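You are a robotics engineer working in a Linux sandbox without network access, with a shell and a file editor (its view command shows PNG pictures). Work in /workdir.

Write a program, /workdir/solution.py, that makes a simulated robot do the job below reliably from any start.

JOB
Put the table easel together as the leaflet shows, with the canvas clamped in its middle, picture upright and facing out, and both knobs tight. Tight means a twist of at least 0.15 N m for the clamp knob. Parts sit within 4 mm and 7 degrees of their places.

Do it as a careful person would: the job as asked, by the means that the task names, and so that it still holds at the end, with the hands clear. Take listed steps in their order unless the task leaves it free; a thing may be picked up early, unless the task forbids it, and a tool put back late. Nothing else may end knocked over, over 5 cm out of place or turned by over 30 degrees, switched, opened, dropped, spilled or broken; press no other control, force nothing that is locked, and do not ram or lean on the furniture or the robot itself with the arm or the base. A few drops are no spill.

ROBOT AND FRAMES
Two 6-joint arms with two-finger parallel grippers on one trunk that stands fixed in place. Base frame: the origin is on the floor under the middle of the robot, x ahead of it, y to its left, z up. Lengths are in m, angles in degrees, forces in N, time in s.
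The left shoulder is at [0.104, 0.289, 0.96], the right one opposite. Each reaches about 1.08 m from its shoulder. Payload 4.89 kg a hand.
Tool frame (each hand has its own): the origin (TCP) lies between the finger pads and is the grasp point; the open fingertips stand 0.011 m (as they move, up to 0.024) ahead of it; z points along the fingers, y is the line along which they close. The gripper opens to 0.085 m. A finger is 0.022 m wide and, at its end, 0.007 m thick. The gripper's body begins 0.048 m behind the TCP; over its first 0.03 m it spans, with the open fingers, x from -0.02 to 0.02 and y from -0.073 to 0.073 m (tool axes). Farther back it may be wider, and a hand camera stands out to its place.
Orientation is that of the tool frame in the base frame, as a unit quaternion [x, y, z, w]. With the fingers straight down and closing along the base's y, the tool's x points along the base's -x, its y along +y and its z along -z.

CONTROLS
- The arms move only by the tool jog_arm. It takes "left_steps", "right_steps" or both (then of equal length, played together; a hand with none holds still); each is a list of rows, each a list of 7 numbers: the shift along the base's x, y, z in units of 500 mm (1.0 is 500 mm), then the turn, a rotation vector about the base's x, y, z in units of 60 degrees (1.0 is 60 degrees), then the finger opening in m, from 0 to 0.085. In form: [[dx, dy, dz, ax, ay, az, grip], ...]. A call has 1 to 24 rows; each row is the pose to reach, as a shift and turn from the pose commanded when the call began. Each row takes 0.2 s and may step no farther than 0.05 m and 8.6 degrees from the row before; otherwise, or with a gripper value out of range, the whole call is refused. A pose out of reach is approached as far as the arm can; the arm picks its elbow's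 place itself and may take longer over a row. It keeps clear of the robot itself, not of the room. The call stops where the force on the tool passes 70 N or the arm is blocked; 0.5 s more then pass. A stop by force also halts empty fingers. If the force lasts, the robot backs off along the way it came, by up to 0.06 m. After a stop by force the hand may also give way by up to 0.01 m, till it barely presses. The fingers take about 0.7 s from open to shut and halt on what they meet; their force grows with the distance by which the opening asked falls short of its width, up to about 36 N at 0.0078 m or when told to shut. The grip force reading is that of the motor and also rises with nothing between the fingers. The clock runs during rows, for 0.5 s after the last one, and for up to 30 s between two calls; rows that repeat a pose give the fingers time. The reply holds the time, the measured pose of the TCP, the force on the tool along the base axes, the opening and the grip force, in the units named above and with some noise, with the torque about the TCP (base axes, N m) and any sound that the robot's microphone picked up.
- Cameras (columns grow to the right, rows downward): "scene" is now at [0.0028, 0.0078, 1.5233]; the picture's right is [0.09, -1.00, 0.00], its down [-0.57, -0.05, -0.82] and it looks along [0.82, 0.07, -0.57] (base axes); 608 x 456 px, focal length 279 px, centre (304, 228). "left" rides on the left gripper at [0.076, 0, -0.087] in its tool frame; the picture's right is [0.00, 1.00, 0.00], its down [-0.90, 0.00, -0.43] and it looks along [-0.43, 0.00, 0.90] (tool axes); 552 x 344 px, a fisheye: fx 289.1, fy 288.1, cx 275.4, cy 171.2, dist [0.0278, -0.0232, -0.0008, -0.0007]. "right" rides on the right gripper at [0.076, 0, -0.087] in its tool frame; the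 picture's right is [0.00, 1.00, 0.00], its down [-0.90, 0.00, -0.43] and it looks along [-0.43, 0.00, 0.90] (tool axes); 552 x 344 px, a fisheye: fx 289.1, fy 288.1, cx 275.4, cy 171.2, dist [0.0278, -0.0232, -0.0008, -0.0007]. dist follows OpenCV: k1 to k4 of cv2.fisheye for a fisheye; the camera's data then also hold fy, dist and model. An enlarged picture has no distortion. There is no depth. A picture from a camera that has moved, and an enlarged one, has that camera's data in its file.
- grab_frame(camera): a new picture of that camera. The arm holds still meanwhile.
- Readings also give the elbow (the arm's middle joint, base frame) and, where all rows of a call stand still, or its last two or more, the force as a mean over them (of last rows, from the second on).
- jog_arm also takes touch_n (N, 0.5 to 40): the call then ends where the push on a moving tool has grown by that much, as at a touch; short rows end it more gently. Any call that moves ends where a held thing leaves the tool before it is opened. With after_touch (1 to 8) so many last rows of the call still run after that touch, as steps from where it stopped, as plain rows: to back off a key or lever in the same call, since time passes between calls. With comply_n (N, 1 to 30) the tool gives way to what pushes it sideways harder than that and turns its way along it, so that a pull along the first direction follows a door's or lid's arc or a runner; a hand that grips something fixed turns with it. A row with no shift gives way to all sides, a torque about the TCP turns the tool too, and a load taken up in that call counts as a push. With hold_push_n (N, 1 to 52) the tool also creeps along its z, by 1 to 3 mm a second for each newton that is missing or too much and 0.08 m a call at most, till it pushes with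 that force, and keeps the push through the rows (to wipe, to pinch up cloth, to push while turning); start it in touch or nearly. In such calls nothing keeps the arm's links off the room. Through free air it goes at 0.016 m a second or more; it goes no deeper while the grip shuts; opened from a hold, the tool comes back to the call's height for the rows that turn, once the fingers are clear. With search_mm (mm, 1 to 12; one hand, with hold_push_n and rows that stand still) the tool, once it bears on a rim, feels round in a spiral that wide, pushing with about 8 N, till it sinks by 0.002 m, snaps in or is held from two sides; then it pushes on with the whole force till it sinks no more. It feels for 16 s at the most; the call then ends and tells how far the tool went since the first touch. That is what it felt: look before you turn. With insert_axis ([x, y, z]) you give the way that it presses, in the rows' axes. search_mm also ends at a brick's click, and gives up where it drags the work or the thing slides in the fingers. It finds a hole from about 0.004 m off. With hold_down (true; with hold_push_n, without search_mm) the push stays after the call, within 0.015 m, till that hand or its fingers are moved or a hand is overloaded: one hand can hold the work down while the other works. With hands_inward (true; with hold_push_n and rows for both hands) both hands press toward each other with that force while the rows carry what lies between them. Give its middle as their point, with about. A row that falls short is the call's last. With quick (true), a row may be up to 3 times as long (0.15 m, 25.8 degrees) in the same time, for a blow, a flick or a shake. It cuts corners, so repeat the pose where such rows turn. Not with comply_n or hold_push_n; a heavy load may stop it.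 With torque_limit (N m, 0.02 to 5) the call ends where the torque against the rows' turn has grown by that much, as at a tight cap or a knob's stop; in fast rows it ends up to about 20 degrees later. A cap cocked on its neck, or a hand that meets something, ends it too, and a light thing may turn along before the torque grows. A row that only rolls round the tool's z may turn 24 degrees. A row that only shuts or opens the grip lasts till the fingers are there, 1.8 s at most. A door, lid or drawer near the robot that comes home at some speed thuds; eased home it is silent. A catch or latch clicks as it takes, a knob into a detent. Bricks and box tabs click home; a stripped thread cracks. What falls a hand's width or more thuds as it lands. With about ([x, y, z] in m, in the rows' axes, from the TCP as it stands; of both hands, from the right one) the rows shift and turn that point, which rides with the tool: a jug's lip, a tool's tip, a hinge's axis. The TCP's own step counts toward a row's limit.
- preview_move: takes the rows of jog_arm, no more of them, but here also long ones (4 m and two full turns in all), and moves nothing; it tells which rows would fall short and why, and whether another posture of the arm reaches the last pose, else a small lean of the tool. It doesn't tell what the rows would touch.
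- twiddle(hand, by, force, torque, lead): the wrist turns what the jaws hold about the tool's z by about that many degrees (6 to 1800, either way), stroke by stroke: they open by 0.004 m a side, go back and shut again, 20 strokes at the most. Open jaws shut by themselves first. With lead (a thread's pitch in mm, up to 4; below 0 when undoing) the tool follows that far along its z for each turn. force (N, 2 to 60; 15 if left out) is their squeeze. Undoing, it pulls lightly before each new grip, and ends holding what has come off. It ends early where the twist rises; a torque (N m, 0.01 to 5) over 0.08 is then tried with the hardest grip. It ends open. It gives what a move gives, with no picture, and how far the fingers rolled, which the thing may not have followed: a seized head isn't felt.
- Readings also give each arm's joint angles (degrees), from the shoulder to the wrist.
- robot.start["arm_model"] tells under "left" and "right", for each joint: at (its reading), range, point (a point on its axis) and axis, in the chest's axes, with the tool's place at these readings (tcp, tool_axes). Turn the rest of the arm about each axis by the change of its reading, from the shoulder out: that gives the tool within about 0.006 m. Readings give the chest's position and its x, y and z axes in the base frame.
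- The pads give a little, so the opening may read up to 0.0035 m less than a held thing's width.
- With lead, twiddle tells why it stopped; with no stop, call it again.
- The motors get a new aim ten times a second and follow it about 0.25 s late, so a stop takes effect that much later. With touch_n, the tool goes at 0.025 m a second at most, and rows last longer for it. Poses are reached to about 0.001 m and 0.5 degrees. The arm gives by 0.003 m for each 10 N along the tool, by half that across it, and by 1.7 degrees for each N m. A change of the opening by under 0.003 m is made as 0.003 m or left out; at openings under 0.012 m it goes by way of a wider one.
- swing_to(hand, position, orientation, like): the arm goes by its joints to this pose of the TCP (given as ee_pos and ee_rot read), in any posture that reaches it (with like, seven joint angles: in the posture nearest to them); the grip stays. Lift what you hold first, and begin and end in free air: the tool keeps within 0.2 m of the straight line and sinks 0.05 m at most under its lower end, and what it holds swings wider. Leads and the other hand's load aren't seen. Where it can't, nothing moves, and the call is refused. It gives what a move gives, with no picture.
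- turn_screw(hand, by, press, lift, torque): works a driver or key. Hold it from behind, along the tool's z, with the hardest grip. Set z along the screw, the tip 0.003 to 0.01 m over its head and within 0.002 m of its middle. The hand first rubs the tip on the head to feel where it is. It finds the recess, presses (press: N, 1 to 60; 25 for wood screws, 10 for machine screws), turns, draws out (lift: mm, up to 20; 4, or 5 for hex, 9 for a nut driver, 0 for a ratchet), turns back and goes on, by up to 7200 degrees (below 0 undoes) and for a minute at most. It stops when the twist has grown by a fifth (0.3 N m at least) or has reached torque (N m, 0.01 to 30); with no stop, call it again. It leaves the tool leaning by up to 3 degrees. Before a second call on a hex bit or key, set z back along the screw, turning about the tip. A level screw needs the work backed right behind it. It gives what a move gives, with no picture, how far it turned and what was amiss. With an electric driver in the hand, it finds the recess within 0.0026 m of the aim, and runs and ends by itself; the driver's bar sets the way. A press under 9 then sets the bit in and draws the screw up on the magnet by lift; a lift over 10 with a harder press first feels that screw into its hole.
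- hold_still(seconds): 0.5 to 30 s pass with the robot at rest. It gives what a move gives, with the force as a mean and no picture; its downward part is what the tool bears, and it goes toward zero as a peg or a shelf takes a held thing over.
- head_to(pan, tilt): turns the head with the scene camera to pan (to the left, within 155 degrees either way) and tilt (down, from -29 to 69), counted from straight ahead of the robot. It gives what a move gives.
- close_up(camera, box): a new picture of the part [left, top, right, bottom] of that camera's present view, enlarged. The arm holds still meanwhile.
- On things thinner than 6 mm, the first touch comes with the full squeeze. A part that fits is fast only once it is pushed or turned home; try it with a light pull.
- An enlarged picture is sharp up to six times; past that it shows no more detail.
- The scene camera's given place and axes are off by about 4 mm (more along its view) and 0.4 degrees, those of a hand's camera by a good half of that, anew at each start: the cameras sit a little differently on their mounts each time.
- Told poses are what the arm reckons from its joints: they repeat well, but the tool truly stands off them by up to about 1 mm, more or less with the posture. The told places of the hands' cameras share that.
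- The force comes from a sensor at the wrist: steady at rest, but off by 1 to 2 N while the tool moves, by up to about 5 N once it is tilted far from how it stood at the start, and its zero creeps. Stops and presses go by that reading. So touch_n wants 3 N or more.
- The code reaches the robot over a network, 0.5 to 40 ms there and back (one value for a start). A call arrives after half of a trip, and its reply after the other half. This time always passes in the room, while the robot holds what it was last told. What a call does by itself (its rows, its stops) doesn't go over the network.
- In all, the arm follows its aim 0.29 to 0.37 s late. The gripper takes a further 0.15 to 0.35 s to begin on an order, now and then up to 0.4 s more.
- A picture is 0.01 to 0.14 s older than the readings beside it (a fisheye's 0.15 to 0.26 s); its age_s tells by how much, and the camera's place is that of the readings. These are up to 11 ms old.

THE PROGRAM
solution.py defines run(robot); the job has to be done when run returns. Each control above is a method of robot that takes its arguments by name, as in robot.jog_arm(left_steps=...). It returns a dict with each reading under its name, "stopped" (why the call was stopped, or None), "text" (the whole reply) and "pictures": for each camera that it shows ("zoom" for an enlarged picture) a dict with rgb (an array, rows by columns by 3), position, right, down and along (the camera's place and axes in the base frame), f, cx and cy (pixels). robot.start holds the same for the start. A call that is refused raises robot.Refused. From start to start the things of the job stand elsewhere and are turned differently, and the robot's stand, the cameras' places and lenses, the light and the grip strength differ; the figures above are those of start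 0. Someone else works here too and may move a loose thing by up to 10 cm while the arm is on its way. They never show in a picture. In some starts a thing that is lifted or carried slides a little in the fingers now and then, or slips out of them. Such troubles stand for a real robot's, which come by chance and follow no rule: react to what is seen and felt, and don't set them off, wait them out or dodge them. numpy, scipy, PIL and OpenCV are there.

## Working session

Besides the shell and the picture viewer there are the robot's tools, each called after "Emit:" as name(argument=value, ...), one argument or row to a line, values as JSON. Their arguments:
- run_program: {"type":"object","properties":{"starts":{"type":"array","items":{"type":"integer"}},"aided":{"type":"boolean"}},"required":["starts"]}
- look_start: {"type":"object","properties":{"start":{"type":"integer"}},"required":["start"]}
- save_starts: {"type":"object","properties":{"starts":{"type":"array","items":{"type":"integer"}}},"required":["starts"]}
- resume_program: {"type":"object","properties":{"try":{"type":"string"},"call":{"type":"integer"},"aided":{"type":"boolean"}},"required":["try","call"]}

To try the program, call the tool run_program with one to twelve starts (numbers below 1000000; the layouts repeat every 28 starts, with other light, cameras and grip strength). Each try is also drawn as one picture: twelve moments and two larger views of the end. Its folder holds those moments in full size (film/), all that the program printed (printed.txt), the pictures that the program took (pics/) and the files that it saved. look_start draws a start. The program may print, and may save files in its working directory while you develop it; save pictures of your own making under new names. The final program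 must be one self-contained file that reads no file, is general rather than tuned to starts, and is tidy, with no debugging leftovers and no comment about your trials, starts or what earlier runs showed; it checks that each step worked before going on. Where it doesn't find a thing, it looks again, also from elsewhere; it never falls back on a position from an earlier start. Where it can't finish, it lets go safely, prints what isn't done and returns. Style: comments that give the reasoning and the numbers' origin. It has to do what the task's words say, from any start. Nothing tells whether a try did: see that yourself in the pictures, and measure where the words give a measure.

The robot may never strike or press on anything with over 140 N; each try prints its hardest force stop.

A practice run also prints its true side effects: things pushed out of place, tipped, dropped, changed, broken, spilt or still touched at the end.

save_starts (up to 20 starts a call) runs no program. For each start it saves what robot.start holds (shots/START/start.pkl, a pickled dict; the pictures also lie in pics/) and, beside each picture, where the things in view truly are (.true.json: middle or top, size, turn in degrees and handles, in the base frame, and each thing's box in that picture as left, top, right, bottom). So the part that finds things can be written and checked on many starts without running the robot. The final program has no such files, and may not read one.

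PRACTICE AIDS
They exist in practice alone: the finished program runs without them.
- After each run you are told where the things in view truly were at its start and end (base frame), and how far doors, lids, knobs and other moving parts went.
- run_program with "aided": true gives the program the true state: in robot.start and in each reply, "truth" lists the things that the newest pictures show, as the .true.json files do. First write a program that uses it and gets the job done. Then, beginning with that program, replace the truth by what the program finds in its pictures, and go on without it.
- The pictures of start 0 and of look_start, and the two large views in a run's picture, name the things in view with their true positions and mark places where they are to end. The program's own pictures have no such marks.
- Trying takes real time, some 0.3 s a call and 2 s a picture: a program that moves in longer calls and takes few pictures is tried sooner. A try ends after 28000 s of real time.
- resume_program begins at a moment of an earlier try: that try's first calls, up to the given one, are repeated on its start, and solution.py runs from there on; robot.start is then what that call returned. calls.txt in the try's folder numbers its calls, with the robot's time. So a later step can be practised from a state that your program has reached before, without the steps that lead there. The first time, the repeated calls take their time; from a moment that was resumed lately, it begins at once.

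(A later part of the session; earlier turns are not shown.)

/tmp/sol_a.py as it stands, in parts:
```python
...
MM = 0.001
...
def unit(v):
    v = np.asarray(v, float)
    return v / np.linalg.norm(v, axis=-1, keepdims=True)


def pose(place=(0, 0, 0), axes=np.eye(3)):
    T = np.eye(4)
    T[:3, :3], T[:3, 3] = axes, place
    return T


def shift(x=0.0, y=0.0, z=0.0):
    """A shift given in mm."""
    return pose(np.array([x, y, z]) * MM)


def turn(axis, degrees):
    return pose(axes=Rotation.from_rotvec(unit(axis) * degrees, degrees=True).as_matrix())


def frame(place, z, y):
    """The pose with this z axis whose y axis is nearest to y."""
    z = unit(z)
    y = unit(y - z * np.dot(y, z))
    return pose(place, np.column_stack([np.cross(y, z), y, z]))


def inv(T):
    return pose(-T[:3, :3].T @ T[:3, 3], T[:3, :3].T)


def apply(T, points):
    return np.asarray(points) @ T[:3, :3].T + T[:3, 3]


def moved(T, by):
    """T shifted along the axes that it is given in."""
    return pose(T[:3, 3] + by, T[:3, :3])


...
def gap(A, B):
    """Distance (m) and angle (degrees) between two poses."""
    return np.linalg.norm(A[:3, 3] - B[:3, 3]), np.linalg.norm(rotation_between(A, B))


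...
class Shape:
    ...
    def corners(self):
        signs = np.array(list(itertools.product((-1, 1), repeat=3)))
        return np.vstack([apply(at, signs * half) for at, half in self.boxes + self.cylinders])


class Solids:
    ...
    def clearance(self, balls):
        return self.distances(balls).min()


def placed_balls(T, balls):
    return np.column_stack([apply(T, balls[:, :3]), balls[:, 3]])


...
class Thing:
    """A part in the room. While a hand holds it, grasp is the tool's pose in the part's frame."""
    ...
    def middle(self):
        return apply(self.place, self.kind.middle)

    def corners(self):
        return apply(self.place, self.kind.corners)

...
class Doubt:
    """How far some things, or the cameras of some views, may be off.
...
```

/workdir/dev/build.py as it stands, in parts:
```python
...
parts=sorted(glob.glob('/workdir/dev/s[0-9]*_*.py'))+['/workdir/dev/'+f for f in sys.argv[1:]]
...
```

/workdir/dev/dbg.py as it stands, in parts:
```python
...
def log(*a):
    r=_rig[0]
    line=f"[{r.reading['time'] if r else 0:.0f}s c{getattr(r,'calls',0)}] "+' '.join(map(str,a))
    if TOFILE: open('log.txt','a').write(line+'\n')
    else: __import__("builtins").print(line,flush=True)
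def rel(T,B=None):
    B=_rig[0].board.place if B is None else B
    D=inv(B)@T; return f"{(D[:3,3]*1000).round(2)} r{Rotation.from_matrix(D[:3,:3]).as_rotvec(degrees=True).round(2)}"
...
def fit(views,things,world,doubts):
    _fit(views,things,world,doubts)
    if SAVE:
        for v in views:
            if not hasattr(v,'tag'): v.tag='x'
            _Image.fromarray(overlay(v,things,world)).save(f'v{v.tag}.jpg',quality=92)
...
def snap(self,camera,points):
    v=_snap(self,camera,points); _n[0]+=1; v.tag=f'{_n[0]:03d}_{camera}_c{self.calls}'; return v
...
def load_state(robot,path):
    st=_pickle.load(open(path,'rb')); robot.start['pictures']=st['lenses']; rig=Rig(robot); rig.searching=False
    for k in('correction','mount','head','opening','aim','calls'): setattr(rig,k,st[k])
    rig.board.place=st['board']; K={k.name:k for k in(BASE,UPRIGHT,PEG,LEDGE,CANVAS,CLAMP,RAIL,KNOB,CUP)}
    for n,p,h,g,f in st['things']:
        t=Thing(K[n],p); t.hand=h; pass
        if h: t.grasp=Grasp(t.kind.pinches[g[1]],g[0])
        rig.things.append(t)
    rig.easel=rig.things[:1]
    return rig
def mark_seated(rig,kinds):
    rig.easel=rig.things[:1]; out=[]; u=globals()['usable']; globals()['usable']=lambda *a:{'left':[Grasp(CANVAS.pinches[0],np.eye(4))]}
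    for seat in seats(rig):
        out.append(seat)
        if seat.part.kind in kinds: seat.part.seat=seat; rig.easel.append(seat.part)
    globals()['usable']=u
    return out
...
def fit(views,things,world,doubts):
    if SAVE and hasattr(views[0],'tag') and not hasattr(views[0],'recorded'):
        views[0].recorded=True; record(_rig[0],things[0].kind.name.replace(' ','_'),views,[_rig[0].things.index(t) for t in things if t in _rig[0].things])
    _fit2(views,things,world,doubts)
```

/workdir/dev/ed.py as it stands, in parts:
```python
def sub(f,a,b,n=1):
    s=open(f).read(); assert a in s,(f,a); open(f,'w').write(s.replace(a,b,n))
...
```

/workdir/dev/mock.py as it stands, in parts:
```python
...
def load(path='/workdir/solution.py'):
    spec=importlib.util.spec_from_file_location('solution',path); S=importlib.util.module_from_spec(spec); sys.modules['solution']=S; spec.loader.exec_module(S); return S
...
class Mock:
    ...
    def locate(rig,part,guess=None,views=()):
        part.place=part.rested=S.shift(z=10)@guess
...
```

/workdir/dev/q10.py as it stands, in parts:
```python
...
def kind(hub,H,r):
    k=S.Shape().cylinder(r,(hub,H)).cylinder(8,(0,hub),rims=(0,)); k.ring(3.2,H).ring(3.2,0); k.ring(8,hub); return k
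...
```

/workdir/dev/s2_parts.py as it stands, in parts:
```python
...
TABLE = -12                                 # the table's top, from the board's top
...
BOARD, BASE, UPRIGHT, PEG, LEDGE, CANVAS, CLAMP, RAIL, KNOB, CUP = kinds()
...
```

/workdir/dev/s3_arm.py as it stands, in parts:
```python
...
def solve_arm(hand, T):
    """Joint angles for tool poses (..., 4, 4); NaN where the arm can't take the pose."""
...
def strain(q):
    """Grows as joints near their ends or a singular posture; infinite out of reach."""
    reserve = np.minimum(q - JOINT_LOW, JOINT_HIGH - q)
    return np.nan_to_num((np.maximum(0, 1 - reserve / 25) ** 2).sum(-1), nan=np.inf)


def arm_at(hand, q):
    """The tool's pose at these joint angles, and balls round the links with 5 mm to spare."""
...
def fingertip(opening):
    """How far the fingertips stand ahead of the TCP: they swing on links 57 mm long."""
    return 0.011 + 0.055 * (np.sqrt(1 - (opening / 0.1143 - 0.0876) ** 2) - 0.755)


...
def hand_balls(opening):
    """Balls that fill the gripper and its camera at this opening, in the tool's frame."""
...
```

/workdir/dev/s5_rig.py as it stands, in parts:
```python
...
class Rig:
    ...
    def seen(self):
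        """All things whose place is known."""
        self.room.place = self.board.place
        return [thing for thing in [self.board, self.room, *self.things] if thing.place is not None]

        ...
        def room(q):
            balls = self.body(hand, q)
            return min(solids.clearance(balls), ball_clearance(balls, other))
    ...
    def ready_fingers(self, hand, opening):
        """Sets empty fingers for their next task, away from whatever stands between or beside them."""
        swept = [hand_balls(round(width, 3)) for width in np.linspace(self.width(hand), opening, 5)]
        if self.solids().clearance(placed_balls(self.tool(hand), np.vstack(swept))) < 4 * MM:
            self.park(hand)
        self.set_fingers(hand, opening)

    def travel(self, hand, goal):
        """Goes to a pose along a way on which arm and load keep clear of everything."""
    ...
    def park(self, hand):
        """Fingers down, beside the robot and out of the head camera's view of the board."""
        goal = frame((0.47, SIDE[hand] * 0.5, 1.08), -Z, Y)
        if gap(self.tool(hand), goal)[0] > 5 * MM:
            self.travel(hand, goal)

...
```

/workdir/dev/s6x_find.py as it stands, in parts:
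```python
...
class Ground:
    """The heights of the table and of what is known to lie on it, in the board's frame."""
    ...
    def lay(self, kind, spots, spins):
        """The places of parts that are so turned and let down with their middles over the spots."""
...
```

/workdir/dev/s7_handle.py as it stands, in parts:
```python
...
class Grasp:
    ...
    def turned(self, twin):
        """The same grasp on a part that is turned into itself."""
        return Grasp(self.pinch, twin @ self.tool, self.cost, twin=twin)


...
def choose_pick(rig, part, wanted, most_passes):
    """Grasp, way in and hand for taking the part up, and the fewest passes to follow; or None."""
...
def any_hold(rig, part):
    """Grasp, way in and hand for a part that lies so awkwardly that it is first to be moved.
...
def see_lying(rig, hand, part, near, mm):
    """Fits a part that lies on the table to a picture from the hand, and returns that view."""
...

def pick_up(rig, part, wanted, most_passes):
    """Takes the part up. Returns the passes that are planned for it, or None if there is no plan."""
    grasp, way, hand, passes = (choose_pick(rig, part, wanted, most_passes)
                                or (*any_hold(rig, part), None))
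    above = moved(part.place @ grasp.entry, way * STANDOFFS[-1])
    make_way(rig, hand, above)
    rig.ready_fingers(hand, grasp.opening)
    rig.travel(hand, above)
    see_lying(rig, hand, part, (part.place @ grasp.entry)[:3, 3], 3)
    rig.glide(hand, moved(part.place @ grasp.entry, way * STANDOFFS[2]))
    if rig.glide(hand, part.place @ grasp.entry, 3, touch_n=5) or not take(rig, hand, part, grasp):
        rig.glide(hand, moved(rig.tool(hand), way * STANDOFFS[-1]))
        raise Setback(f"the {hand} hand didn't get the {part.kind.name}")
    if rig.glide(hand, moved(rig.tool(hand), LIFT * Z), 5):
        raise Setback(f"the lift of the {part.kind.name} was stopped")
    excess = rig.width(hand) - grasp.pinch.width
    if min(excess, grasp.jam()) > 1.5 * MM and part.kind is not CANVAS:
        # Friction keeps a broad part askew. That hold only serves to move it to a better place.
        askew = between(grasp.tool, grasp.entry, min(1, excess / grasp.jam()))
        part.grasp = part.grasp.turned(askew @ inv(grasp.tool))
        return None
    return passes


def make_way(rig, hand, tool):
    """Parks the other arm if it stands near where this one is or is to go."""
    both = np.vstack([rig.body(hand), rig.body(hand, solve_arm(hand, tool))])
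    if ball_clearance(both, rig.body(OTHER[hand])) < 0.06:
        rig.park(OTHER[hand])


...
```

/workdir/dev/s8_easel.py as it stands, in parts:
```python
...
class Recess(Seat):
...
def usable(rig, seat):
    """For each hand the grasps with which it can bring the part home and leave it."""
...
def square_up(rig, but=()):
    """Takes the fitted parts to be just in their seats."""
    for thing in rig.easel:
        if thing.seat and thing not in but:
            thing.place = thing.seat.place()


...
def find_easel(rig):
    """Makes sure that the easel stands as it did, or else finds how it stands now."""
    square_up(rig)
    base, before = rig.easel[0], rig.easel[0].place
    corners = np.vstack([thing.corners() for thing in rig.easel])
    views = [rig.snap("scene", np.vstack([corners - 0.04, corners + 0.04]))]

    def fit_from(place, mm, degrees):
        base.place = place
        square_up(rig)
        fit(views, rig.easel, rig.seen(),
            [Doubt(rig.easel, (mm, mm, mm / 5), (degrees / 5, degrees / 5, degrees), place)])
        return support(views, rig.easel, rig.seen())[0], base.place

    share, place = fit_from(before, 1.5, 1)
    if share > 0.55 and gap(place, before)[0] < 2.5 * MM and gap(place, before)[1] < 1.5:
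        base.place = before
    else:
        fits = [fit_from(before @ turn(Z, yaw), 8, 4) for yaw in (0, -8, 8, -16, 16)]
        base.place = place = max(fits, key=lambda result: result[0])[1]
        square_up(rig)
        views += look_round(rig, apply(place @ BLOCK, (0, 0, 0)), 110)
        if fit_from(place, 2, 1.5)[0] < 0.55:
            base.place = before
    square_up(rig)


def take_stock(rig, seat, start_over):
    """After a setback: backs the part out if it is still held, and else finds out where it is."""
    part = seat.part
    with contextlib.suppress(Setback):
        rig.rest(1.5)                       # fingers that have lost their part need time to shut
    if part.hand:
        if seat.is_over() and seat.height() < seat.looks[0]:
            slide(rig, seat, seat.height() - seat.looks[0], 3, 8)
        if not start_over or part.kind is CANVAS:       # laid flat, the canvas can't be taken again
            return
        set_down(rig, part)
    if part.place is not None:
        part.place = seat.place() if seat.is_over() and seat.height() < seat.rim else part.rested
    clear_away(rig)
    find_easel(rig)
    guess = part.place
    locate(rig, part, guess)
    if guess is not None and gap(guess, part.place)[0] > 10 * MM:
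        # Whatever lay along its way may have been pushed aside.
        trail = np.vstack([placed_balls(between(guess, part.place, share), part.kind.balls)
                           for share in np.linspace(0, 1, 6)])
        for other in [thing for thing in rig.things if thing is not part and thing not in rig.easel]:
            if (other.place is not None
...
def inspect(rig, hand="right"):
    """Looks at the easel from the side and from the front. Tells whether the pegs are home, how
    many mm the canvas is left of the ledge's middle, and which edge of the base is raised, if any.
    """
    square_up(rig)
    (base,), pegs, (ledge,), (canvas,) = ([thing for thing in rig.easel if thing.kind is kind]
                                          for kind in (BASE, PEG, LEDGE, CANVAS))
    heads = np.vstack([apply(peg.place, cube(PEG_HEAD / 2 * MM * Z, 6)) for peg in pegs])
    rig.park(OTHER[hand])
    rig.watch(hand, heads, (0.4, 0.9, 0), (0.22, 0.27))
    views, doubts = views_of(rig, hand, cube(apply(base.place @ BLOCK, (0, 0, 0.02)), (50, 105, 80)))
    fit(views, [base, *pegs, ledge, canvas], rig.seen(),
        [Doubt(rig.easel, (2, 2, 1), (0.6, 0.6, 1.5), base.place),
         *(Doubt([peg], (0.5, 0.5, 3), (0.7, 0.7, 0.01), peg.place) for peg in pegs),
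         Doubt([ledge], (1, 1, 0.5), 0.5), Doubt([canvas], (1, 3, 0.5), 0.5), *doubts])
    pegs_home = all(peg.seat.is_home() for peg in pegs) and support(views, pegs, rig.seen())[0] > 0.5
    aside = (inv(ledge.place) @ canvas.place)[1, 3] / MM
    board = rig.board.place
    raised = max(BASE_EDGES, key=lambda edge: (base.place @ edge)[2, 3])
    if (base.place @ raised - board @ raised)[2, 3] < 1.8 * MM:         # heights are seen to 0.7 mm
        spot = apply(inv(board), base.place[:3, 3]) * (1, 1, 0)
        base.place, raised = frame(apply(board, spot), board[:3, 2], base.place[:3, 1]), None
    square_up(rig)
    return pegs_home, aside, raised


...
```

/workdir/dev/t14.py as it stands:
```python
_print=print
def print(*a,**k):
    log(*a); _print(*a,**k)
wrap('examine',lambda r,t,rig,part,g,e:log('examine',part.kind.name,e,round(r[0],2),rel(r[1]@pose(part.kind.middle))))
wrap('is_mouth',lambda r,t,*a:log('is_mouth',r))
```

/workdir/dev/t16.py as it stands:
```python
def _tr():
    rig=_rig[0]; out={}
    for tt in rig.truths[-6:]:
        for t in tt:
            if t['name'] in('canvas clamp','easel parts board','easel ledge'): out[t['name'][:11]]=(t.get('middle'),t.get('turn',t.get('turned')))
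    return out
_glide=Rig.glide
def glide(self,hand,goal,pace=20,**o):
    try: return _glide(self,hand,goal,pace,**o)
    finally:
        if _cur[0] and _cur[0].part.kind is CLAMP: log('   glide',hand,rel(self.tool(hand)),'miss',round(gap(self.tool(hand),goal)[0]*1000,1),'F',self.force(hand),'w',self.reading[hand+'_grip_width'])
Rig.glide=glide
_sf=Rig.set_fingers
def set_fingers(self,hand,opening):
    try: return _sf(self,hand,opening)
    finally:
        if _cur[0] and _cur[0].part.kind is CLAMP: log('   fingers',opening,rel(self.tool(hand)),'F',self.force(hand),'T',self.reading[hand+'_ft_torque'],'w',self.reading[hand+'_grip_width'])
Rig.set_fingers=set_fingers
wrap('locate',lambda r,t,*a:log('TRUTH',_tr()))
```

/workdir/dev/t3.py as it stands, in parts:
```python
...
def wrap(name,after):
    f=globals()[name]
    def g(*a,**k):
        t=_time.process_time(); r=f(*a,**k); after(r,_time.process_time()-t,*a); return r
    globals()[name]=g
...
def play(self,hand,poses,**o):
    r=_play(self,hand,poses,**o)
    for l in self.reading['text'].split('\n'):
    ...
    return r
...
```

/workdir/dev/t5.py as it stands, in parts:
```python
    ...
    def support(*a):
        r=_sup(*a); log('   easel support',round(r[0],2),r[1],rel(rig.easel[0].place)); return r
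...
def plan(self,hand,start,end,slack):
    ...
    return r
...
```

```bash
cd /workdir/dev; cat mock.py | head -50; cat s6_survey.py | sed -n 28,105p; grep -n "def fingertip" -A14 s3_arm.py s*.py | head -40; grep -n "def frame" -A10 s0_head.py; grep -n "class Doubt" -A32 s4_vision.py; grep -n "def strain" -A10 s3_arm.py
```

```text
"""kinematic stand-in for the robot: plans only"""
import sys,pickle,json,time,numpy as np,traceback,importlib.util
def load(path='/workdir/solution.py'):
    spec=importlib.util.spec_from_file_location('solution',path); S=importlib.util.module_from_spec(spec); sys.modules['solution']=S; spec.loader.exec_module(S); return S
from scipy.spatial.transform import Rotation
class Mock:
    class Refused(Exception): pass
    def __init__(s,S,start):
        s.S=S; s.start=pickle.load(open(f'/workdir/shots/{start}/start.pkl','rb')); s.r={k:v for k,v in s.start.items() if k not in('pictures',)}
        s.T={h:S.pose(s.r[h+'_ee_pos'],Rotation.from_quat(s.r[h+'_ee_rot']).as_matrix()) for h in S.SIDE}; s.w={h:0.0 for h in S.SIDE}; s.rig=None; s.worst=(1,None); s.r['text']=''
    def jog_arm(s,left_steps=None,right_steps=None,**o):
        S=s.S; r=dict(s.r); r['stopped']=None
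        for h,rows in(('left',left_steps),('right',right_steps)):
            if rows is None: continue
            assert 1<=len(rows)<=24
            T0=s.T[h]; P=T0
            for row in rows:
                T=S.pose(T0[:3,3]+np.array(row[:3])*0.5,Rotation.from_rotvec(np.array(row[3:6])*60,degrees=True).as_matrix()@T0[:3,:3])
                d,a=S.gap(P,T)
                if d>0.05 or a>8.6: raise s.Refused(f'row {d} {a}')
                q=S.solve_arm(h,T)
                if np.isnan(q).any(): S.log('MOCK out of range',h,S.rel(T))
                else:
                    r[h+'_joint angles']=np.insert(q,2,0).tolist()
                    if s.rig and s.rig.board.place is not None:
                        links=S.arm_at(h,q)[1]; c=min(s.rig.solids().clearance(links),S.ball_clearance(np.vstack([links,S.placed_balls(T,S.hand_balls(s.rig.width(h)))]),s.rig.body(S.OTHER[h],load=False)))
                        if c<0: S.log('MOCK clash',h,round(c*1000,1))
                P=T; r['time']+=max(0.2,d/0.025 if 'touch_n' in o else 0)
            s.T[h]=T; r[h+'_ee_pos']=T[:3,3].tolist(); r[h+'_ee_rot']=Rotation.from_matrix(T[:3,:3]).as_quat().tolist()
            r[h+'_grip_width']=rows[-1][6] if rows[-1][6]>0 else s.w[h]
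        r['time']+=0.5; s.r=r; return r
    def hold_still(s,seconds): return s.r
    def head_to(s,**k): return s.r
def setup(S,start):
    m=Mock(S,start); rig=S.Rig(m); m.rig=rig
    tr=json.load(open(f'/workdir/shots/{start}/pics/000_scene.true.json'))
    return m,rig,tr
def stub(S,m):
    class V: place=np.eye(4)
    def snap(self,camera,points):
        v=S.View.__new__(S.View); v.place=np.eye(4); return v
    S.Rig.snap=snap; S.fit=lambda *a:None; S.support=lambda *a:(1.0,100)
    if not hasattr(S,'_take0'): S._take0=S.take
    def take(rig,hand,part,grasp):
        m.w[hand]=grasp.pinch.width; return S._take0(rig,hand,part,grasp)
    S.take=take
    if not hasattr(S,'_slide0'): S._slide0=S.slide
    S.slide=lambda rig,seat,mm,*a: S._slide0(rig,seat,min(mm,seat.height()),*a)
    def locate(rig,part,guess=None,views=()):
        part.place=part.rested=S.shift(z=10)@guess
                                   cv2.warpAffine(pattern, spin, pattern.shape[::-1]),
                                   cv2.TM_CCOEFF_NORMED)
        row, column = np.unravel_index(scores.argmax(), scores.shape)
        matches.append((scores.max(), yaw, *(grid[row, column, :2] - spots[0, 0])))
    _, yaw, x, y = max(matches)
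    return pose((x, y, BOARD_HEIGHT)) @ turn(Z, yaw)


def find_board(rig):
    """Sets the board and the parts in its holders, as the head camera sees them."""
    parts = [Thing(kind) for kind, _ in PRESENTED]
    fixed = [rig.board, *parts]
    table = np.array(list(itertools.product((0.6, 1.1), (-0.3, 0.65), (BOARD_HEIGHT,))))
    for pan, tilt in ((10, 42), (-10, 35), (30, 50)):
        rig.reading = rig.robot.head_to(pan=pan, tilt=tilt)
        rig.reading = rig.robot.hold_still(seconds=0.5)
        rig.head = camera_pose(rig.robot.grab_frame(camera="scene")["pictures"]["scene"])
        view = rig.snap("scene", table)
        rig.board.place = guess_board(view)
        for part, (_, at) in zip(parts, PRESENTED):
            part.place = rig.board.place @ at
        fit([view], fixed, fixed, [Doubt(fixed, (8, 8, 4), (0.3, 0.3, 1.5), rig.board.place)])
        if support([view], parts[:1], fixed)[0] > 0.4:
            rig.things, rig.easel = parts, parts[:1]
            return
    raise Setback("the parts board wasn't found")


def calibrate(rig):
    """Finds how each camera really sits, and with that the true places of board and parts.

    A camera's offset turns with the hand while the board stays, so views from
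    several sides and rolls tell the two apart. Returns the views of the board's free half.
    """
    board = rig.board
    # Spot (mm on the board), direction of view, the picture's right, and reach of the picture.
    shots = {"left": [((-30, 290, 10), (0.5, 0, -1), Y, 95), ((-20, 130, 20), (0.4, -0.8, -1), X, 95),
                      ((0, 0, 30), (1, -0.3, -0.7), -Z, 95), ((0, 30, 30), (0.5, -0.3, -1), Y, 95)],
             "right": [((0, -20, 30), (0.7, 1, -1), -X, 95), ((-10, -20, 30), (1, 0.4, -0.7), Y, 95),
                       ((-40, -280, 0), (0.1, 0, -1), -Y, 160), ((50, -260, 30), (1, 0, -0.8), Z, 120),
                       ((190, -270, 0), (0.1, 0.6, -1), None, 140)]}
    views = []
    for hand, wanted in shots.items():
        views += [rig.look_over(hand, apply(board.place, np.array(spot) * MM), reach, direction, roll)
                  for spot, direction, roll, reach in wanted]
        rig.park(hand)
    views += [rig.snap("scene", cube(apply(board.place, (0.03, y, 0)), (220, 170, 20)))
              for y in (0.28, 0, -0.28)]
    settle_cameras(rig, views)
    return views[6:9] + views[-1:]


def settle_cameras(rig, views):
    """Fits each view alone, then shares its offset out between the board and its camera."""
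    fixed = rig.seen()
    alone = {}
    for view in views:
        start = view.place
        for mm in (6, 12):
            view.place, doubt = start, Doubt([view], mm, 0.4)
            fit([view], fixed, fixed, [doubt])
            if support([view], fixed, fixed)[0] > 0.6:
                doubt.narrow(0.5, 0.04)
                alone[view] = doubt
                break
    by_camera = {camera: [view for view in alone if view.camera == camera] for camera in rig.lenses}
    if min(map(len, by_camera.values())) < 2:
        raise Setback("the pictures don't agree with the board")
    mounts = {camera: Doubt(own, *((5, 0.5) if camera == "scene" else (3, 0.3)))
              for camera, own in by_camera.items()}
    doubts = [Doubt(fixed, (8, 8, 6), (0.3, 0.3, 0.7), rig.board.place), *mounts.values(),
              *alone.values()]
    for _ in range(2):
        refine(list(alone), fixed, fixed, doubts)
    for camera, doubt in mounts.items():
        rig.correction[camera] = rig.correction[camera] @ doubt.motion()


s3_arm.py:73:def fingertip(opening):
s3_arm.py-74-    """How far the fingertips stand ahead of the TCP: they swing on links 57 mm long."""
s3_arm.py-75-    return 0.011 + 0.055 * (np.sqrt(1 - (opening / 0.1143 - 0.0876) ** 2) - 0.755)
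s3_arm.py-76-
s3_arm.py-77-
s3_arm.py-78-@functools.lru_cache(maxsize=None)
s3_arm.py-79-def hand_balls(opening):
s3_arm.py-80-    """Balls that fill the gripper and its camera at this opening, in the tool's frame."""
s3_arm.py-81-    tip, half, share = fingertip(opening) / MM, opening / 2 / MM, opening / WIDE_OPEN
s3_arm.py-82-    finger = [(x, half + 3.5, tip - z, 3.5) for x in (-7.5, 0, 7.5) for z in (3.5, 11, 18, 26, 34)]
s3_arm.py-83-    finger += [(x, half + y, tip - 1.2, 1.2) for x in (-9.8, 9.8) for y in (1.2, 5.8)]
s3_arm.py-84-    finger += [(x, half + 8.5, tip - z, 5.5) for x in (-3, 3) for z in (12, 21, 30)]
s3_arm.py-85-    for x in (-1, 1):
s3_arm.py-86-        finger += list(np.linspace((7 * x, half + 15 + 8 * share, tip - 48, 9),
s3_arm.py-87-                                   (8 * x, 60 + 5 * share, -72 - 18 * share, 10), 5))
--
s3_arm.py:73:def fingertip(opening):
s3_arm.py-74-    """How far the fingertips stand ahead of the TCP: they swing on links 57 mm long."""
s3_arm.py-75-    return 0.011 + 0.055 * (np.sqrt(1 - (opening / 0.1143 - 0.0876) ** 2) - 0.755)
s3_arm.py-76-
s3_arm.py-77-
s3_arm.py-78-@functools.lru_cache(maxsize=None)
s3_arm.py-79-def hand_balls(opening):
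s3_arm.py-80-    """Balls that fill the gripper and its camera at this opening, in the tool's frame."""
s3_arm.py-81-    tip, half, share = fingertip(opening) / MM, opening / 2 / MM, opening / WIDE_OPEN
s3_arm.py-82-    finger = [(x, half + 3.5, tip - z, 3.5) for x in (-7.5, 0, 7.5) for z in (3.5, 11, 18, 26, 34)]
s3_arm.py-83-    finger += [(x, half + y, tip - 1.2, 1.2) for x in (-9.8, 9.8) for y in (1.2, 5.8)]
s3_arm.py-84-    finger += [(x, half + 8.5, tip - z, 5.5) for x in (-3, 3) for z in (12, 21, 30)]
s3_arm.py-85-    for x in (-1, 1):
s3_arm.py-86-        finger += list(np.linspace((7 * x, half + 15 + 8 * share, tip - 48, 9),
s3_arm.py-87-                                   (8 * x, 60 + 5 * share, -72 - 18 * share, 10), 5))
--
solution_035.py:476:def fingertip(opening):
solution_035.py-477-    """How far the fingertips stand ahead of the TCP: they swing on links 57 mm long."""
solution_035.py-478-    return 0.011 + 0.055 * (np.sqrt(1 - (opening / 0.1143 - 0.0876) ** 2) - 0.755)
solution_035.py-479-
solution_035.py-480-
solution_035.py-481-@functools.lru_cache(maxsize=None)
solution_035.py-482-def hand_balls(opening):
solution_035.py-483-    """Balls that fill the gripper and its camera at this opening, in the tool's frame."""
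40:def frame(place, z, y):
41-    """The pose with this z axis whose y axis is nearest to y."""
42-    z = unit(z)
43-    y = unit(y - z * np.dot(y, z))
44-    return pose(place, np.column_stack([np.cross(y, z), y, z]))
45-
46-
47-def inv(T):
48-    return pose(-T[:3, :3].T @ T[:3, 3], T[:3, :3].T)
49-
50-
76:class Doubt:
77-    """How far some things, or the cameras of some views, may be off.
78-
79-    mm and degrees are standard deviations along and about the axes of `about`
80-    (for cameras: their own). The fit finds step, in units of these.
81-    """
82-
83-    def __init__(self, members, mm, degrees, about=None):
84-        self.members = members
85-        self.sigma = np.r_[np.ones(3) * mm * MM, np.ones(3) * np.radians(degrees)]
86-        self.step = np.zeros(6)
87-        self.slight = np.median(mm) <= 0.5 and np.max(degrees) <= 0.3      # needs no search
88-        self.of_camera = isinstance(members[0], View)
89-        if not self.of_camera:
90-            about = pose(members[0].middle()) if about is None else about
91-            self.about = frame(about[:3, 3], about[:3, 2], about[:3, 1])    # rid of rounding errors
92-
93-    def motion(self):
94-        return twist(self.step * self.sigma)
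95-
96-    def narrow(self, mm, degrees):
97-        """Takes on a smaller size, so that the next fit hands the motion on to other doubts."""
98-        sigma = np.r_[np.ones(3) * mm * MM, np.ones(3) * np.radians(degrees)]
99-        self.step, self.sigma = self.step * self.sigma / sigma, sigma
100-
101-    def advance(self, step):
102-        before = inv(self.motion())
103-        self.step = self.step + step
104-        for member in self.members:
105-            if self.of_camera:
106-                member.place = member.place @ before @ self.motion()
107-            else:
108-                member.place = self.about @ self.motion() @ before @ inv(self.about) @ member.place
40:def strain(q):
41-    """Grows as joints near their ends or a singular posture; infinite out of reach."""
42-    reserve = np.minimum(q - JOINT_LOW, JOINT_HIGH - q)
43-    return np.nan_to_num((np.maximum(0, 1 - reserve / 25) ** 2).sum(-1), nan=np.inf)
44-
45-
46-def arm_at(hand, q):
47-    """The tool's pose at these joint angles, and balls round the links with 5 mm to spare."""
48-    side = SIDE[hand]
49-    q1, q2, q3, q4, q5, q6 = np.radians(q)
50-    ahead = np.array([np.cos(q1), -side * np.sin(q1), 0])
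```

```bash
cd /workdir/dev; nproc; cat > /tmp/p1.py <<'E'
import sys; sys.path.insert(0,'/workdir/dev')
from mock import *
S=load(); S.SAVE=False; S.log=lambda *a:None
m=Mock(S,6); rig=S.load_state(m,'/workdir/runs/047_start5046/state5.pkl'); m.rig=rig
for h in S.SIDE:
    rig.opening[h]=0.085
ss=S.mark_seated(rig,(S.UPRIGHT,S.PEG,S.LEDGE,S.CANVAS)); seat=next(s for s in ss if s.part.kind is S.CLAMP); part=seat.part
for h in S.SIDE: rig.park(h)
wanted=S.usable(rig,seat)
G=S.Ground(rig.board.place,[t for t in rig.seen() if t is not part])
yaw=float(sys.argv[1])
for x,y in((185,-235),(200,-235),(215,-235),(230,-235)):
    sp=Rotation.from_euler('z',[yaw],degrees=True)*Rotation.from_euler('y',9,degrees=True)
    part.place=G.lay(S.CLAMP,np.array([[x,y]])/1000,sp)[0]
    t=time.time(); r=S.choose_pick(rig,part,wanted,3)
    if r: print(yaw,x,y,'z',round(part.middle()[2]*1000-742),r[2],'w',round(r[0].pinch.width,3),'skew',round(S.gap(r[0].tool,r[0].entry)[1]),'passes',len(r[3]),round(time.time()-t,1))
    else:
        try:
            g,w,h=S.any_hold(rig,part); print(yaw,x,y,'z',round(part.middle()[2]*1000-742),'ANY',h,round(g.pinch.width,3),'skew',round(S.gap(g.tool,g.entry)[1]))
        except S.Setback as e: print(yaw,x,y,e)
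E
for y in -20 -35 -50 -70 20 35 50 70; do (OMP_NUM_THREADS=1 OPENBLAS_NUM_THREADS=1 timeout 200 python3 /tmp/p1.py $y > /tmp/p1_$y.txt 2>&1 &) ; done; sleep 45; cat /tmp/p1_*.txt
```

```text
2
Traceback (most recent call last):
  File "/tmp/p1.py", line 8, in <module>
    for h in S.SIDE: rig.park(h)
                     ~~~~~~~~^^^
  File "/workdir/solution.py", line 1018, in park
    self.travel(hand, goal)
    ~~~~~~~~~~~^^^^^^^^^^^^
  File "/workdir/solution.py", line 927, in travel
    if self.play(hand, poses):
       ~~~~~~~~~^^^^^^^^^^^^^
  File "/workdir/solution.py", line 2725, in play
    r=_play(self,hand,poses,**o)
  File "/workdir/solution.py", line 866, in play
    self.note(hand, self.robot.jog_arm(**{hand + "_steps": steps}, **options))
                    ~~~~~~~~~~~~~~~~~~^^^^^^^^^^^^^^^^^^^^^^^^^^^^^^^^^^^^^^^
  File "/workdir/solution.py", line 2636, in g
    t=_time.time(); r=f(**kw); s._rig.calls+=1; s._rig.spent[name]=s._rig.spent.get(name,0)+_time.time()-t
                      ~^^^^^^
  File "/workdir/dev/mock.py", line 20, in jog_arm
    if d>0.05 or a>8.6: raise s.Refused(f'row {d} {a}')
                        ^^^^^^^^^^^^^^^^^^^^^^^^^^^^^^^
mock.Mock.Refused: row 0.38840678080509256 66.78730572914891
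Traceback (most recent call last):
  File "/tmp/p1.py", line 8, in <module>
    for h in S.SIDE: rig.park(h)
                     ~~~~~~~~^^^
  File "/workdir/solution.py", line 1018, in park
    self.travel(hand, goal)
    ~~~~~~~~~~~^^^^^^^^^^^^
  File "/workdir/solution.py", line 927, in travel
    if self.play(hand, poses):
       ~~~~~~~~~^^^^^^^^^^^^^
  File "/workdir/solution.py", line 2725, in play
    r=_play(self,hand,poses,**o)
  File "/workdir/solution.py", line 866, in play
    self.note(hand, self.robot.jog_arm(**{hand + "_steps": steps}, **options))
                    ~~~~~~~~~~~~~~~~~~^^^^^^^^^^^^^^^^^^^^^^^^^^^^^^^^^^^^^^^
  File "/workdir/solution.py", line 2636, in g
    t=_time.time(); r=f(**kw); s._rig.calls+=1; s._rig.spent[name]=s._rig.spent.get(name,0)+_time.time()-t
                      ~^^^^^^
  File "/workdir/dev/mock.py", line 20, in jog_arm
    if d>0.05 or a>8.6: raise s.Refused(f'row {d} {a}')
                        ^^^^^^^^^^^^^^^^^^^^^^^^^^^^^^^
mock.Mock.Refused: row 0.38840678080509256 66.78730572914891
Traceback (most recent call last):
  File "/tmp/p1.py", line 8, in <module>
    for h in S.SIDE: rig.park(h)
                     ~~~~~~~~^^^
  File "/workdir/solution.py", line 1018, in park
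    self.travel(hand, goal)
    ~~~~~~~~~~~^^^^^^^^^^^^
  File "/workdir/solution.py", line 927, in travel
    if self.play(hand, poses):
       ~~~~~~~~~^^^^^^^^^^^^^
  File "/workdir/solution.py", line 2725, in play
    r=_play(self,hand,poses,**o)
  File "/workdir/solution.py", line 866, in play
    self.note(hand, self.robot.jog_arm(**{hand + "_steps": steps}, **options))
                    ~~~~~~~~~~~~~~~~~~^^^^^^^^^^^^^^^^^^^^^^^^^^^^^^^^^^^^^^^
  File "/workdir/solution.py", line 2636, in g
    t=_time.time(); r=f(**kw); s._rig.calls+=1; s._rig.spent[name]=s._rig.spent.get(name,0)+_time.time()-t
                      ~^^^^^^
  File "/workdir/dev/mock.py", line 20, in jog_arm
    if d>0.05 or a>8.6: raise s.Refused(f'row {d} {a}')
                        ^^^^^^^^^^^^^^^^^^^^^^^^^^^^^^^
mock.Mock.Refused: row 0.38840678080509256 66.78730572914891
Traceback (most recent call last):
  File "/tmp/p1.py", line 8, in <module>
    for h in S.SIDE: rig.park(h)
                     ~~~~~~~~^^^
  File "/workdir/solution.py", line 1018, in park
    self.travel(hand, goal)
    ~~~~~~~~~~~^^^^^^^^^^^^
  File "/workdir/solution.py", line 927, in travel
    if self.play(hand, poses):
       ~~~~~~~~~^^^^^^^^^^^^^
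  File "/workdir/solution.py", line 2725, in play
    r=_play(self,hand,poses,**o)
  File "/workdir/solution.py", line 866, in play
    self.note(hand, self.robot.jog_arm(**{hand + "_steps": steps}, **options))
                    ~~~~~~~~~~~~~~~~~~^^^^^^^^^^^^^^^^^^^^^^^^^^^^^^^^^^^^^^^
  File "/workdir/solution.py", line 2636, in g
    t=_time.time(); r=f(**kw); s._rig.calls+=1; s._rig.spent[name]=s._rig.spent.get(name,0)+_time.time()-t
                      ~^^^^^^
  File "/workdir/dev/mock.py", line 20, in jog_arm
    if d>0.05 or a>8.6: raise s.Refused(f'row {d} {a}')
                        ^^^^^^^^^^^^^^^^^^^^^^^^^^^^^^^
mock.Mock.Refused: row 0.38840678080509256 66.78730572914891
Traceback (most recent call last):
  File "/tmp/p1.py", line 8, in <module>
    for h in S.SIDE: rig.park(h)
                     ~~~~~~~~^^^
  File "/workdir/solution.py", line 1018, in park
    self.travel(hand, goal)
    ~~~~~~~~~~~^^^^^^^^^^^^
  File "/workdir/solution.py", line 927, in travel
    if self.play(hand, poses):
       ~~~~~~~~~^^^^^^^^^^^^^
  File "/workdir/solution.py", line 2725, in play
    r=_play(self,hand,poses,**o)
  File "/workdir/solution.py", line 866, in play
    self.note(hand, self.robot.jog_arm(**{hand + "_steps": steps}, **options))
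                    ~~~~~~~~~~~~~~~~~~^^^^^^^^^^^^^^^^^^^^^^^^^^^^^^^^^^^^^^^
  File "/workdir/solution.py", line 2636, in g
    t=_time.time(); r=f(**kw); s._rig.calls+=1; s._rig.spent[name]=s._rig.spent.get(name,0)+_time.time()-t
                      ~^^^^^^
  File "/workdir/dev/mock.py", line 20, in jog_arm
    if d>0.05 or a>8.6: raise s.Refused(f'row {d} {a}')
                        ^^^^^^^^^^^^^^^^^^^^^^^^^^^^^^^
mock.Mock.Refused: row 0.38840678080509256 66.78730572914891
Traceback (most recent call last):
  File "/tmp/p1.py", line 8, in <module>
    for h in S.SIDE: rig.park(h)
                     ~~~~~~~~^^^
  File "/workdir/solution.py", line 1018, in park
    self.travel(hand, goal)
    ~~~~~~~~~~~^^^^^^^^^^^^
  File "/workdir/solution.py", line 927, in travel
    if self.play(hand, poses):
       ~~~~~~~~~^^^^^^^^^^^^^
  File "/workdir/solution.py", line 2725, in play
    r=_play(self,hand,poses,**o)
  File "/workdir/solution.py", line 866, in play
    self.note(hand, self.robot.jog_arm(**{hand + "_steps": steps}, **options))
                    ~~~~~~~~~~~~~~~~~~^^^^^^^^^^^^^^^^^^^^^^^^^^^^^^^^^^^^^^^
  File "/workdir/solution.py", line 2636, in g
    t=_time.time(); r=f(**kw); s._rig.calls+=1; s._rig.spent[name]=s._rig.spent.get(name,0)+_time.time()-t
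                      ~^^^^^^
  File "/workdir/dev/mock.py", line 20, in jog_arm
    if d>0.05 or a>8.6: raise s.Refused(f'row {d} {a}')
                        ^^^^^^^^^^^^^^^^^^^^^^^^^^^^^^^
mock.Mock.Refused: row 0.38840678080509256 66.78730572914891
Traceback (most recent call last):
  File "/tmp/p1.py", line 8, in <module>
    for h in S.SIDE: rig.park(h)
                     ~~~~~~~~^^^
  File "/workdir/solution.py", line 1018, in park
    self.travel(hand, goal)
    ~~~~~~~~~~~^^^^^^^^^^^^
  File "/workdir/solution.py", line 927, in travel
    if self.play(hand, poses):
       ~~~~~~~~~^^^^^^^^^^^^^
  File "/workdir/solution.py", line 2725, in play
    r=_play(self,hand,poses,**o)
  File "/workdir/solution.py", line 866, in play
    self.note(hand, self.robot.jog_arm(**{hand + "_steps": steps}, **options))
                    ~~~~~~~~~~~~~~~~~~^^^^^^^^^^^^^^^^^^^^^^^^^^^^^^^^^^^^^^^
  File "/workdir/solution.py", line 2636, in g
    t=_time.time(); r=f(**kw); s._rig.calls+=1; s._rig.spent[name]=s._rig.spent.get(name,0)+_time.time()-t
                      ~^^^^^^
  File "/workdir/dev/mock.py", line 20, in jog_arm
    if d>0.05 or a>8.6: raise s.Refused(f'row {d} {a}')
                        ^^^^^^^^^^^^^^^^^^^^^^^^^^^^^^^
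mock.Mock.Refused: row 0.38840678080509256 66.78730572914891
Traceback (most recent call last):
  File "/tmp/p1.py", line 8, in <module>
    for h in S.SIDE: rig.park(h)
                     ~~~~~~~~^^^
  File "/workdir/solution.py", line 1018, in park
    self.travel(hand, goal)
    ~~~~~~~~~~~^^^^^^^^^^^^
  File "/workdir/solution.py", line 927, in travel
    if self.play(hand, poses):
       ~~~~~~~~~^^^^^^^^^^^^^
  File "/workdir/solution.py", line 2725, in play
    r=_play(self,hand,poses,**o)
  File "/workdir/solution.py", line 866, in play
    self.note(hand, self.robot.jog_arm(**{hand + "_steps": steps}, **options))
                    ~~~~~~~~~~~~~~~~~~^^^^^^^^^^^^^^^^^^^^^^^^^^^^^^^^^^^^^^^
  File "/workdir/solution.py", line 2636, in g
    t=_time.time(); r=f(**kw); s._rig.calls+=1; s._rig.spent[name]=s._rig.spent.get(name,0)+_time.time()-t
                      ~^^^^^^
  File "/workdir/dev/mock.py", line 20, in jog_arm
    if d>0.05 or a>8.6: raise s.Refused(f'row {d} {a}')
                        ^^^^^^^^^^^^^^^^^^^^^^^^^^^^^^^
mock.Mock.Refused: row 0.38840678080509256 66.78730572914891
```

```bash
cd /workdir/dev; sed -i '/rig.park(h)/d' /tmp/p1.py; sed -i 's/^yaw=float(sys.argv\[1\])/import itertools/; s/^for x,y in((185.*/for yaw,(x,y) in itertools.product(map(float,sys.argv[1:]),((195,-235),(220,-235))):/' /tmp/p1.py; export OMP_NUM_THREADS=1 OPENBLAS_NUM_THREADS=1; timeout 150 python3 /tmp/p1.py -20 -35 -50 -70 > /tmp/a.txt 2>&1 & timeout 150 python3 /tmp/p1.py 20 35 50 70 > /tmp/b.txt 2>&1; wait; tail -n 12 /tmp/a.txt /tmp/b.txt
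```

```text
==> /tmp/a.txt <==
-20.0 195 -235 z 8 right w 0.049 skew 20 passes 1 6.3
-20.0 220 -235 z -4 ANY right 0.049 skew 21
-35.0 195 -235 z 8 right w 0.049 skew 0 passes 1 0.5
-35.0 220 -235 z 7 right w 0.049 skew 0 passes 1 0.6
-50.0 195 -235 z 24 right w 0.049 skew 0 passes 1 1.2
-50.0 220 -235 z 7 right w 0.049 skew 0 passes 1 0.6
-70.0 195 -235 z 27 right w 0.049 skew 0 passes 1 0.4
-70.0 220 -235 z 8 right w 0.049 skew 0 passes 1 0.4

==> /tmp/b.txt <==
20.0 195 -235 z 8 ANY right 0.049 skew 33
20.0 220 -235 z -4 ANY right 0.049 skew 45
35.0 195 -235 z 8 ANY right 0.049 skew 27
35.0 220 -235 z 7 ANY right 0.049 skew 30
50.0 195 -235 z 8 right w 0.049 skew 20 passes 1 0.8
50.0 220 -235 z 8 ANY right 0.049 skew 20
70.0 195 -235 z 8 right w 0.049 skew 0 passes 1 0.4
70.0 220 -235 z 8 right w 0.049 skew 0 passes 1 0.3
```

```bash
cd /workdir/dev; cat > /tmp/e.py <<'E'
from ed import *
sub('s5_rig.py','''        self.room.place = self.board.place
''','')
sub('s6_survey.py','''            rig.things, rig.easel = parts, parts[:1]
''','''            rig.things, rig.easel, rig.room.place = parts, parts[:1], rig.board.place
''')
sub('dbg.py',"rig.board.place=st['board']; K=","rig.board.place=rig.room.place=st['board']; K=")
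sub('s8_easel.py','''        if fit_from(place, 2, 1.5)[0] < 0.55:
            base.place = before
    square_up(rig)
''','''        if fit_from(place, 2, 1.5)[0] < 0.55:
            base.place = before
        square_up(rig)
        follow_board(rig, views)
    square_up(rig)


def flat_on(board, place):
    """The pose on the board's top that is nearest to a place."""
    spot = apply(inv(board), place[:3, 3]) * (1, 1, 0)
    return frame(apply(board, spot), board[:3, 2], place[:3, 1])


def follow_board(rig, views):
    """The easel may have moved because the board has, and with it all that lies on the board."""
    board, before = rig.board, rig.board.place
    views = [*views, rig.snap("scene", board.corners())]
    stayed = support(views, [board], rig.seen())[0]
    board.place = flat_on(before, rig.easel[0].place)
    fit(views, [board], rig.seen(), [Doubt([board], (3, 3, 0.01), (0.01, 0.01, 1))])
    if support(views, [board], rig.seen())[0] < stayed + 0.1:
        board.place = before
    for thing in rig.things:
        if (thing.place is not None and thing not in rig.easel
                and (np.abs(apply(inv(before), thing.middle())) < BOARD.size / 2)[:2].all()):
            thing.place = board.place @ inv(before) @ thing.place
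''')
sub('s8_easel.py','''        spot = apply(inv(board), base.place[:3, 3]) * (1, 1, 0)
        base.place, raised = frame(apply(board, spot), board[:3, 2], base.place[:3, 1]), None
''','''        base.place, raised = flat_on(board, base.place), None
''')
sub('s7_handle.py','''def pick_up(rig, part, wanted, most_passes):
    """Takes the part up. Returns the passes that are planned for it, or None if there is no plan."""
    grasp, way, hand, passes = (choose_pick(rig, part, wanted, most_passes)
                                or (*any_hold(rig, part), None))
''','''def skimming(rig, part, hand, spots):
    """Poses in which the shut fingertips pass over these spots on the table, each as low as is
    free, and a last one well clear of it; or None. Steep fingers ride up on a part the least.
    """
    solids, fingers, ahead = rig.solids(but=[part]), hand_balls(0), unit(spots[-1] - spots[0])
    for slope, yaw, side in itertools.product((2.5, 1.7, 1.2, 0.8), (0, -25, 25), (1, -1)):
        along = apply(turn(Z, yaw), ahead) - slope * Z
        tool = frame(-fingertip(0) * unit(along), along, side * Z)
        rising = ((moved(tool, spot + mm * MM * Z) for mm in range(4, 30)) for spot in spots)
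        poses = [next((T for T in column if solids.clearance(placed_balls(T, fingers)) > 2 * MM), None)
                 for column in rising]
        if all(T is not None for T in poses):
            poses = [shift(z=60) @ poses[0], *poses, shift(z=60) @ poses[-2]]
            joints = solve_arm(hand, np.array(poses))
            if (strain(joints).max() < 1.5 and np.abs(np.diff(joints, axis=0)).max() < 25
                    and min(solids.clearance(arm_at(hand, q)[1]) for q in joints) > 3 * MM
                    and part.kind.solids.clearance(placed_balls(inv(part.place) @ poses[1], fingers))
                    > 2 * MM):
                return poses
    return None


def choose_turn(rig, part, wanted, most_passes):
    """Hand and poses that push a bar's end round till it can be taken, and its place then; or None."""
    length, width, _ = sorted(part.kind.size, reverse=True)
    along = part.place[:3, part.kind.size.argmax()]
    if part.kind.round or part.kind is CANVAS or abs(along[2]) > 0.5:
        return None
    middle = part.middle() * (1, 1, 0) + (rig.board.place[2, 3] + TABLE * MM) * Z
    across = unit(np.cross(along, Z)) * np.sign(along[1])       # away from the robot
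    others = rig.solids(but=[part, rig.board])
    for degrees, way in itertools.product((45, 60), (-1, 1)):
        out = way * np.cross(across, Z)
        # A bar that is pushed at one end turns about a point 0.7 of its length from there.
        pivot = middle - 0.2 * length * out
        turns = [pose(pivot) @ turn(Z, way * part_way) @ pose(-pivot)
                 for part_way in range(0, degrees + 1, 3)]
        swept = np.vstack([apply(shift(z=5) @ T @ part.place, part.kind.shape.points) for T in turns])
        if others.clearance(np.column_stack([swept, np.zeros(len(swept))])) < MM:
            continue
        choice = choose_pick(rig, Thing(part.kind, turns[-1] @ part.place), wanted, most_passes, part)
        # The fingers come down 13 mm short of the bar, and push 20 mm from its end.
        spot = middle + (length / 2 - 20 * MM) * out - (width / 2 + 3 * MM) * across
        spots = [spot - 10 * MM * across, spot - 5 * MM * across, *(apply(T, spot) for T in turns)]
        poses = choice and skimming(rig, part, choice[2], spots)
        if poses:
            return choice[2], poses, turns[-1] @ part.place
    return None


def turn_bar(rig, part, hand, poses, place):
    """Far off, a hand can't close along its arm's direction, so a bar that lies across is turned."""
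    make_way(rig, hand, poses[0])
    rig.ready_fingers(hand, 0)
    rig.travel(hand, poses[0])
    see_lying(rig, hand, part, poses[1][:3, 3], 3)
    if not rig.glide(hand, poses[1], 3, touch_n=5):
        rig.play(hand, poses[2:-1], touch_n=5)      # a bar slides at under 1 N
        part.rested = place
    rig.glide(hand, moved(rig.tool(hand), (poses[-1] - poses[-2])[:3, 3]), 10)
    locate(rig, part, part.rested)


def pick_up(rig, part, wanted, most_passes):
    """Takes the part up. Returns the passes that are planned for it, or None if there is no plan."""
    choice = choose_pick(rig, part, wanted, most_passes)
    push = None if choice else choose_turn(rig, part, wanted, most_passes)
    if push:
        turn_bar(rig, part, *push)
        choice = choose_pick(rig, part, wanted, most_passes)
    grasp, way, hand, passes = choice or (*any_hold(rig, part), None)
''')
sub('s7_handle.py','''        choice = choose_pick(rig, Thing(part.kind, turns[-1] @ part.place), wanted, most_passes, part)
''','''        part.place = turns[-1] @ before
        choice, part.place = choose_pick(rig, part, wanted, most_passes), before
''')
sub('s7_handle.py','''    others = rig.solids(but=[part, rig.board])
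    for degrees, way''','''    others, before = rig.solids(but=[part, rig.board]), part.place
    for degrees, way''')
sub('s7_handle.py',"turns[-1] @ part.place\n    return None","turns[-1] @ before\n    return None")
sub('s7_handle.py',"apply(shift(z=5) @ T @ part.place,","apply(shift(z=5) @ T @ before,")
E
PYTHONPATH=. python3 /tmp/e.py
cat > t18.py <<'E'
wrap('choose_turn',lambda r,t,*a:log('choose_turn',r and (r[0],[rel(T@pose(fingertip(0)*Z)) for T in (r[1][1],r[1][-2])],'z',[round((T@pose(fingertip(0)*Z))[2,3]*1000-742) for T in r[1]],'to',rel(r[2]@pose(CLAMP.middle))),f'{t:.1f}s'))
wrap('follow_board',lambda r,t,rig,v:log('board',rig.board.place[:3,3]*1000,rel(rig.board.place,rig.room.place)))
E
python3 build.py dbg.py t3.py t5.py t14.py t16.py t18.py
cat > /tmp/p2.py <<'E'
import sys; sys.path.insert(0,'/workdir/dev')
from mock import *
S=load(); S.SAVE=False; S.log=lambda *a:None if a[0]=='pick' else print(*a)
m=Mock(S,6); rig=S.load_state(m,'/workdir/runs/047_start5046/state5.pkl'); m.rig=rig
ss=S.mark_seated(rig,(S.UPRIGHT,S.PEG,S.LEDGE,S.CANVAS)); seat=next(s for s in ss if s.part.kind is S.CLAMP); part=seat.part
wanted=S.usable(rig,seat)
G=S.Ground(rig.board.place,[t for t in rig.seen() if t is not part])
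print(S.rel(part.place@S.pose(S.CLAMP.middle)))
S.choose_turn(rig,part,wanted,3)
for yaw,x,y in((0,186,-235),(8,200,-235),(180,190,-150)):
    sp=Rotation.from_euler('z',[yaw],degrees=True)*Rotation.from_euler('y',9,degrees=True)
    part.place=G.lay(S.CLAMP,np.array([[x,y]])/1000,sp)[0]
    print(S.rel(part.place@S.pose(S.CLAMP.middle))); S.choose_turn(rig,part,wanted,3)
E
timeout 200 python3 /tmp/p2.py
```

```text
== usable clamp {'left': [0.0, 0.0], 'right': [0.0, 0.0]} 0.0s
[ 169.72 -233.78    3.24] r[ 0.56 25.23 -2.79]
choose_turn None 8.2s
[ 186.   -235.     -3.68] r[-0.  9. -0.]
choose_turn None 3.4s
[ 200.   -235.     -3.68] r[-0.63  8.99  7.98]
choose_turn None 2.6s
[ 190.   -150.     -3.68] r[-14.12   0.   179.45]
choose_turn None 2.5s
```

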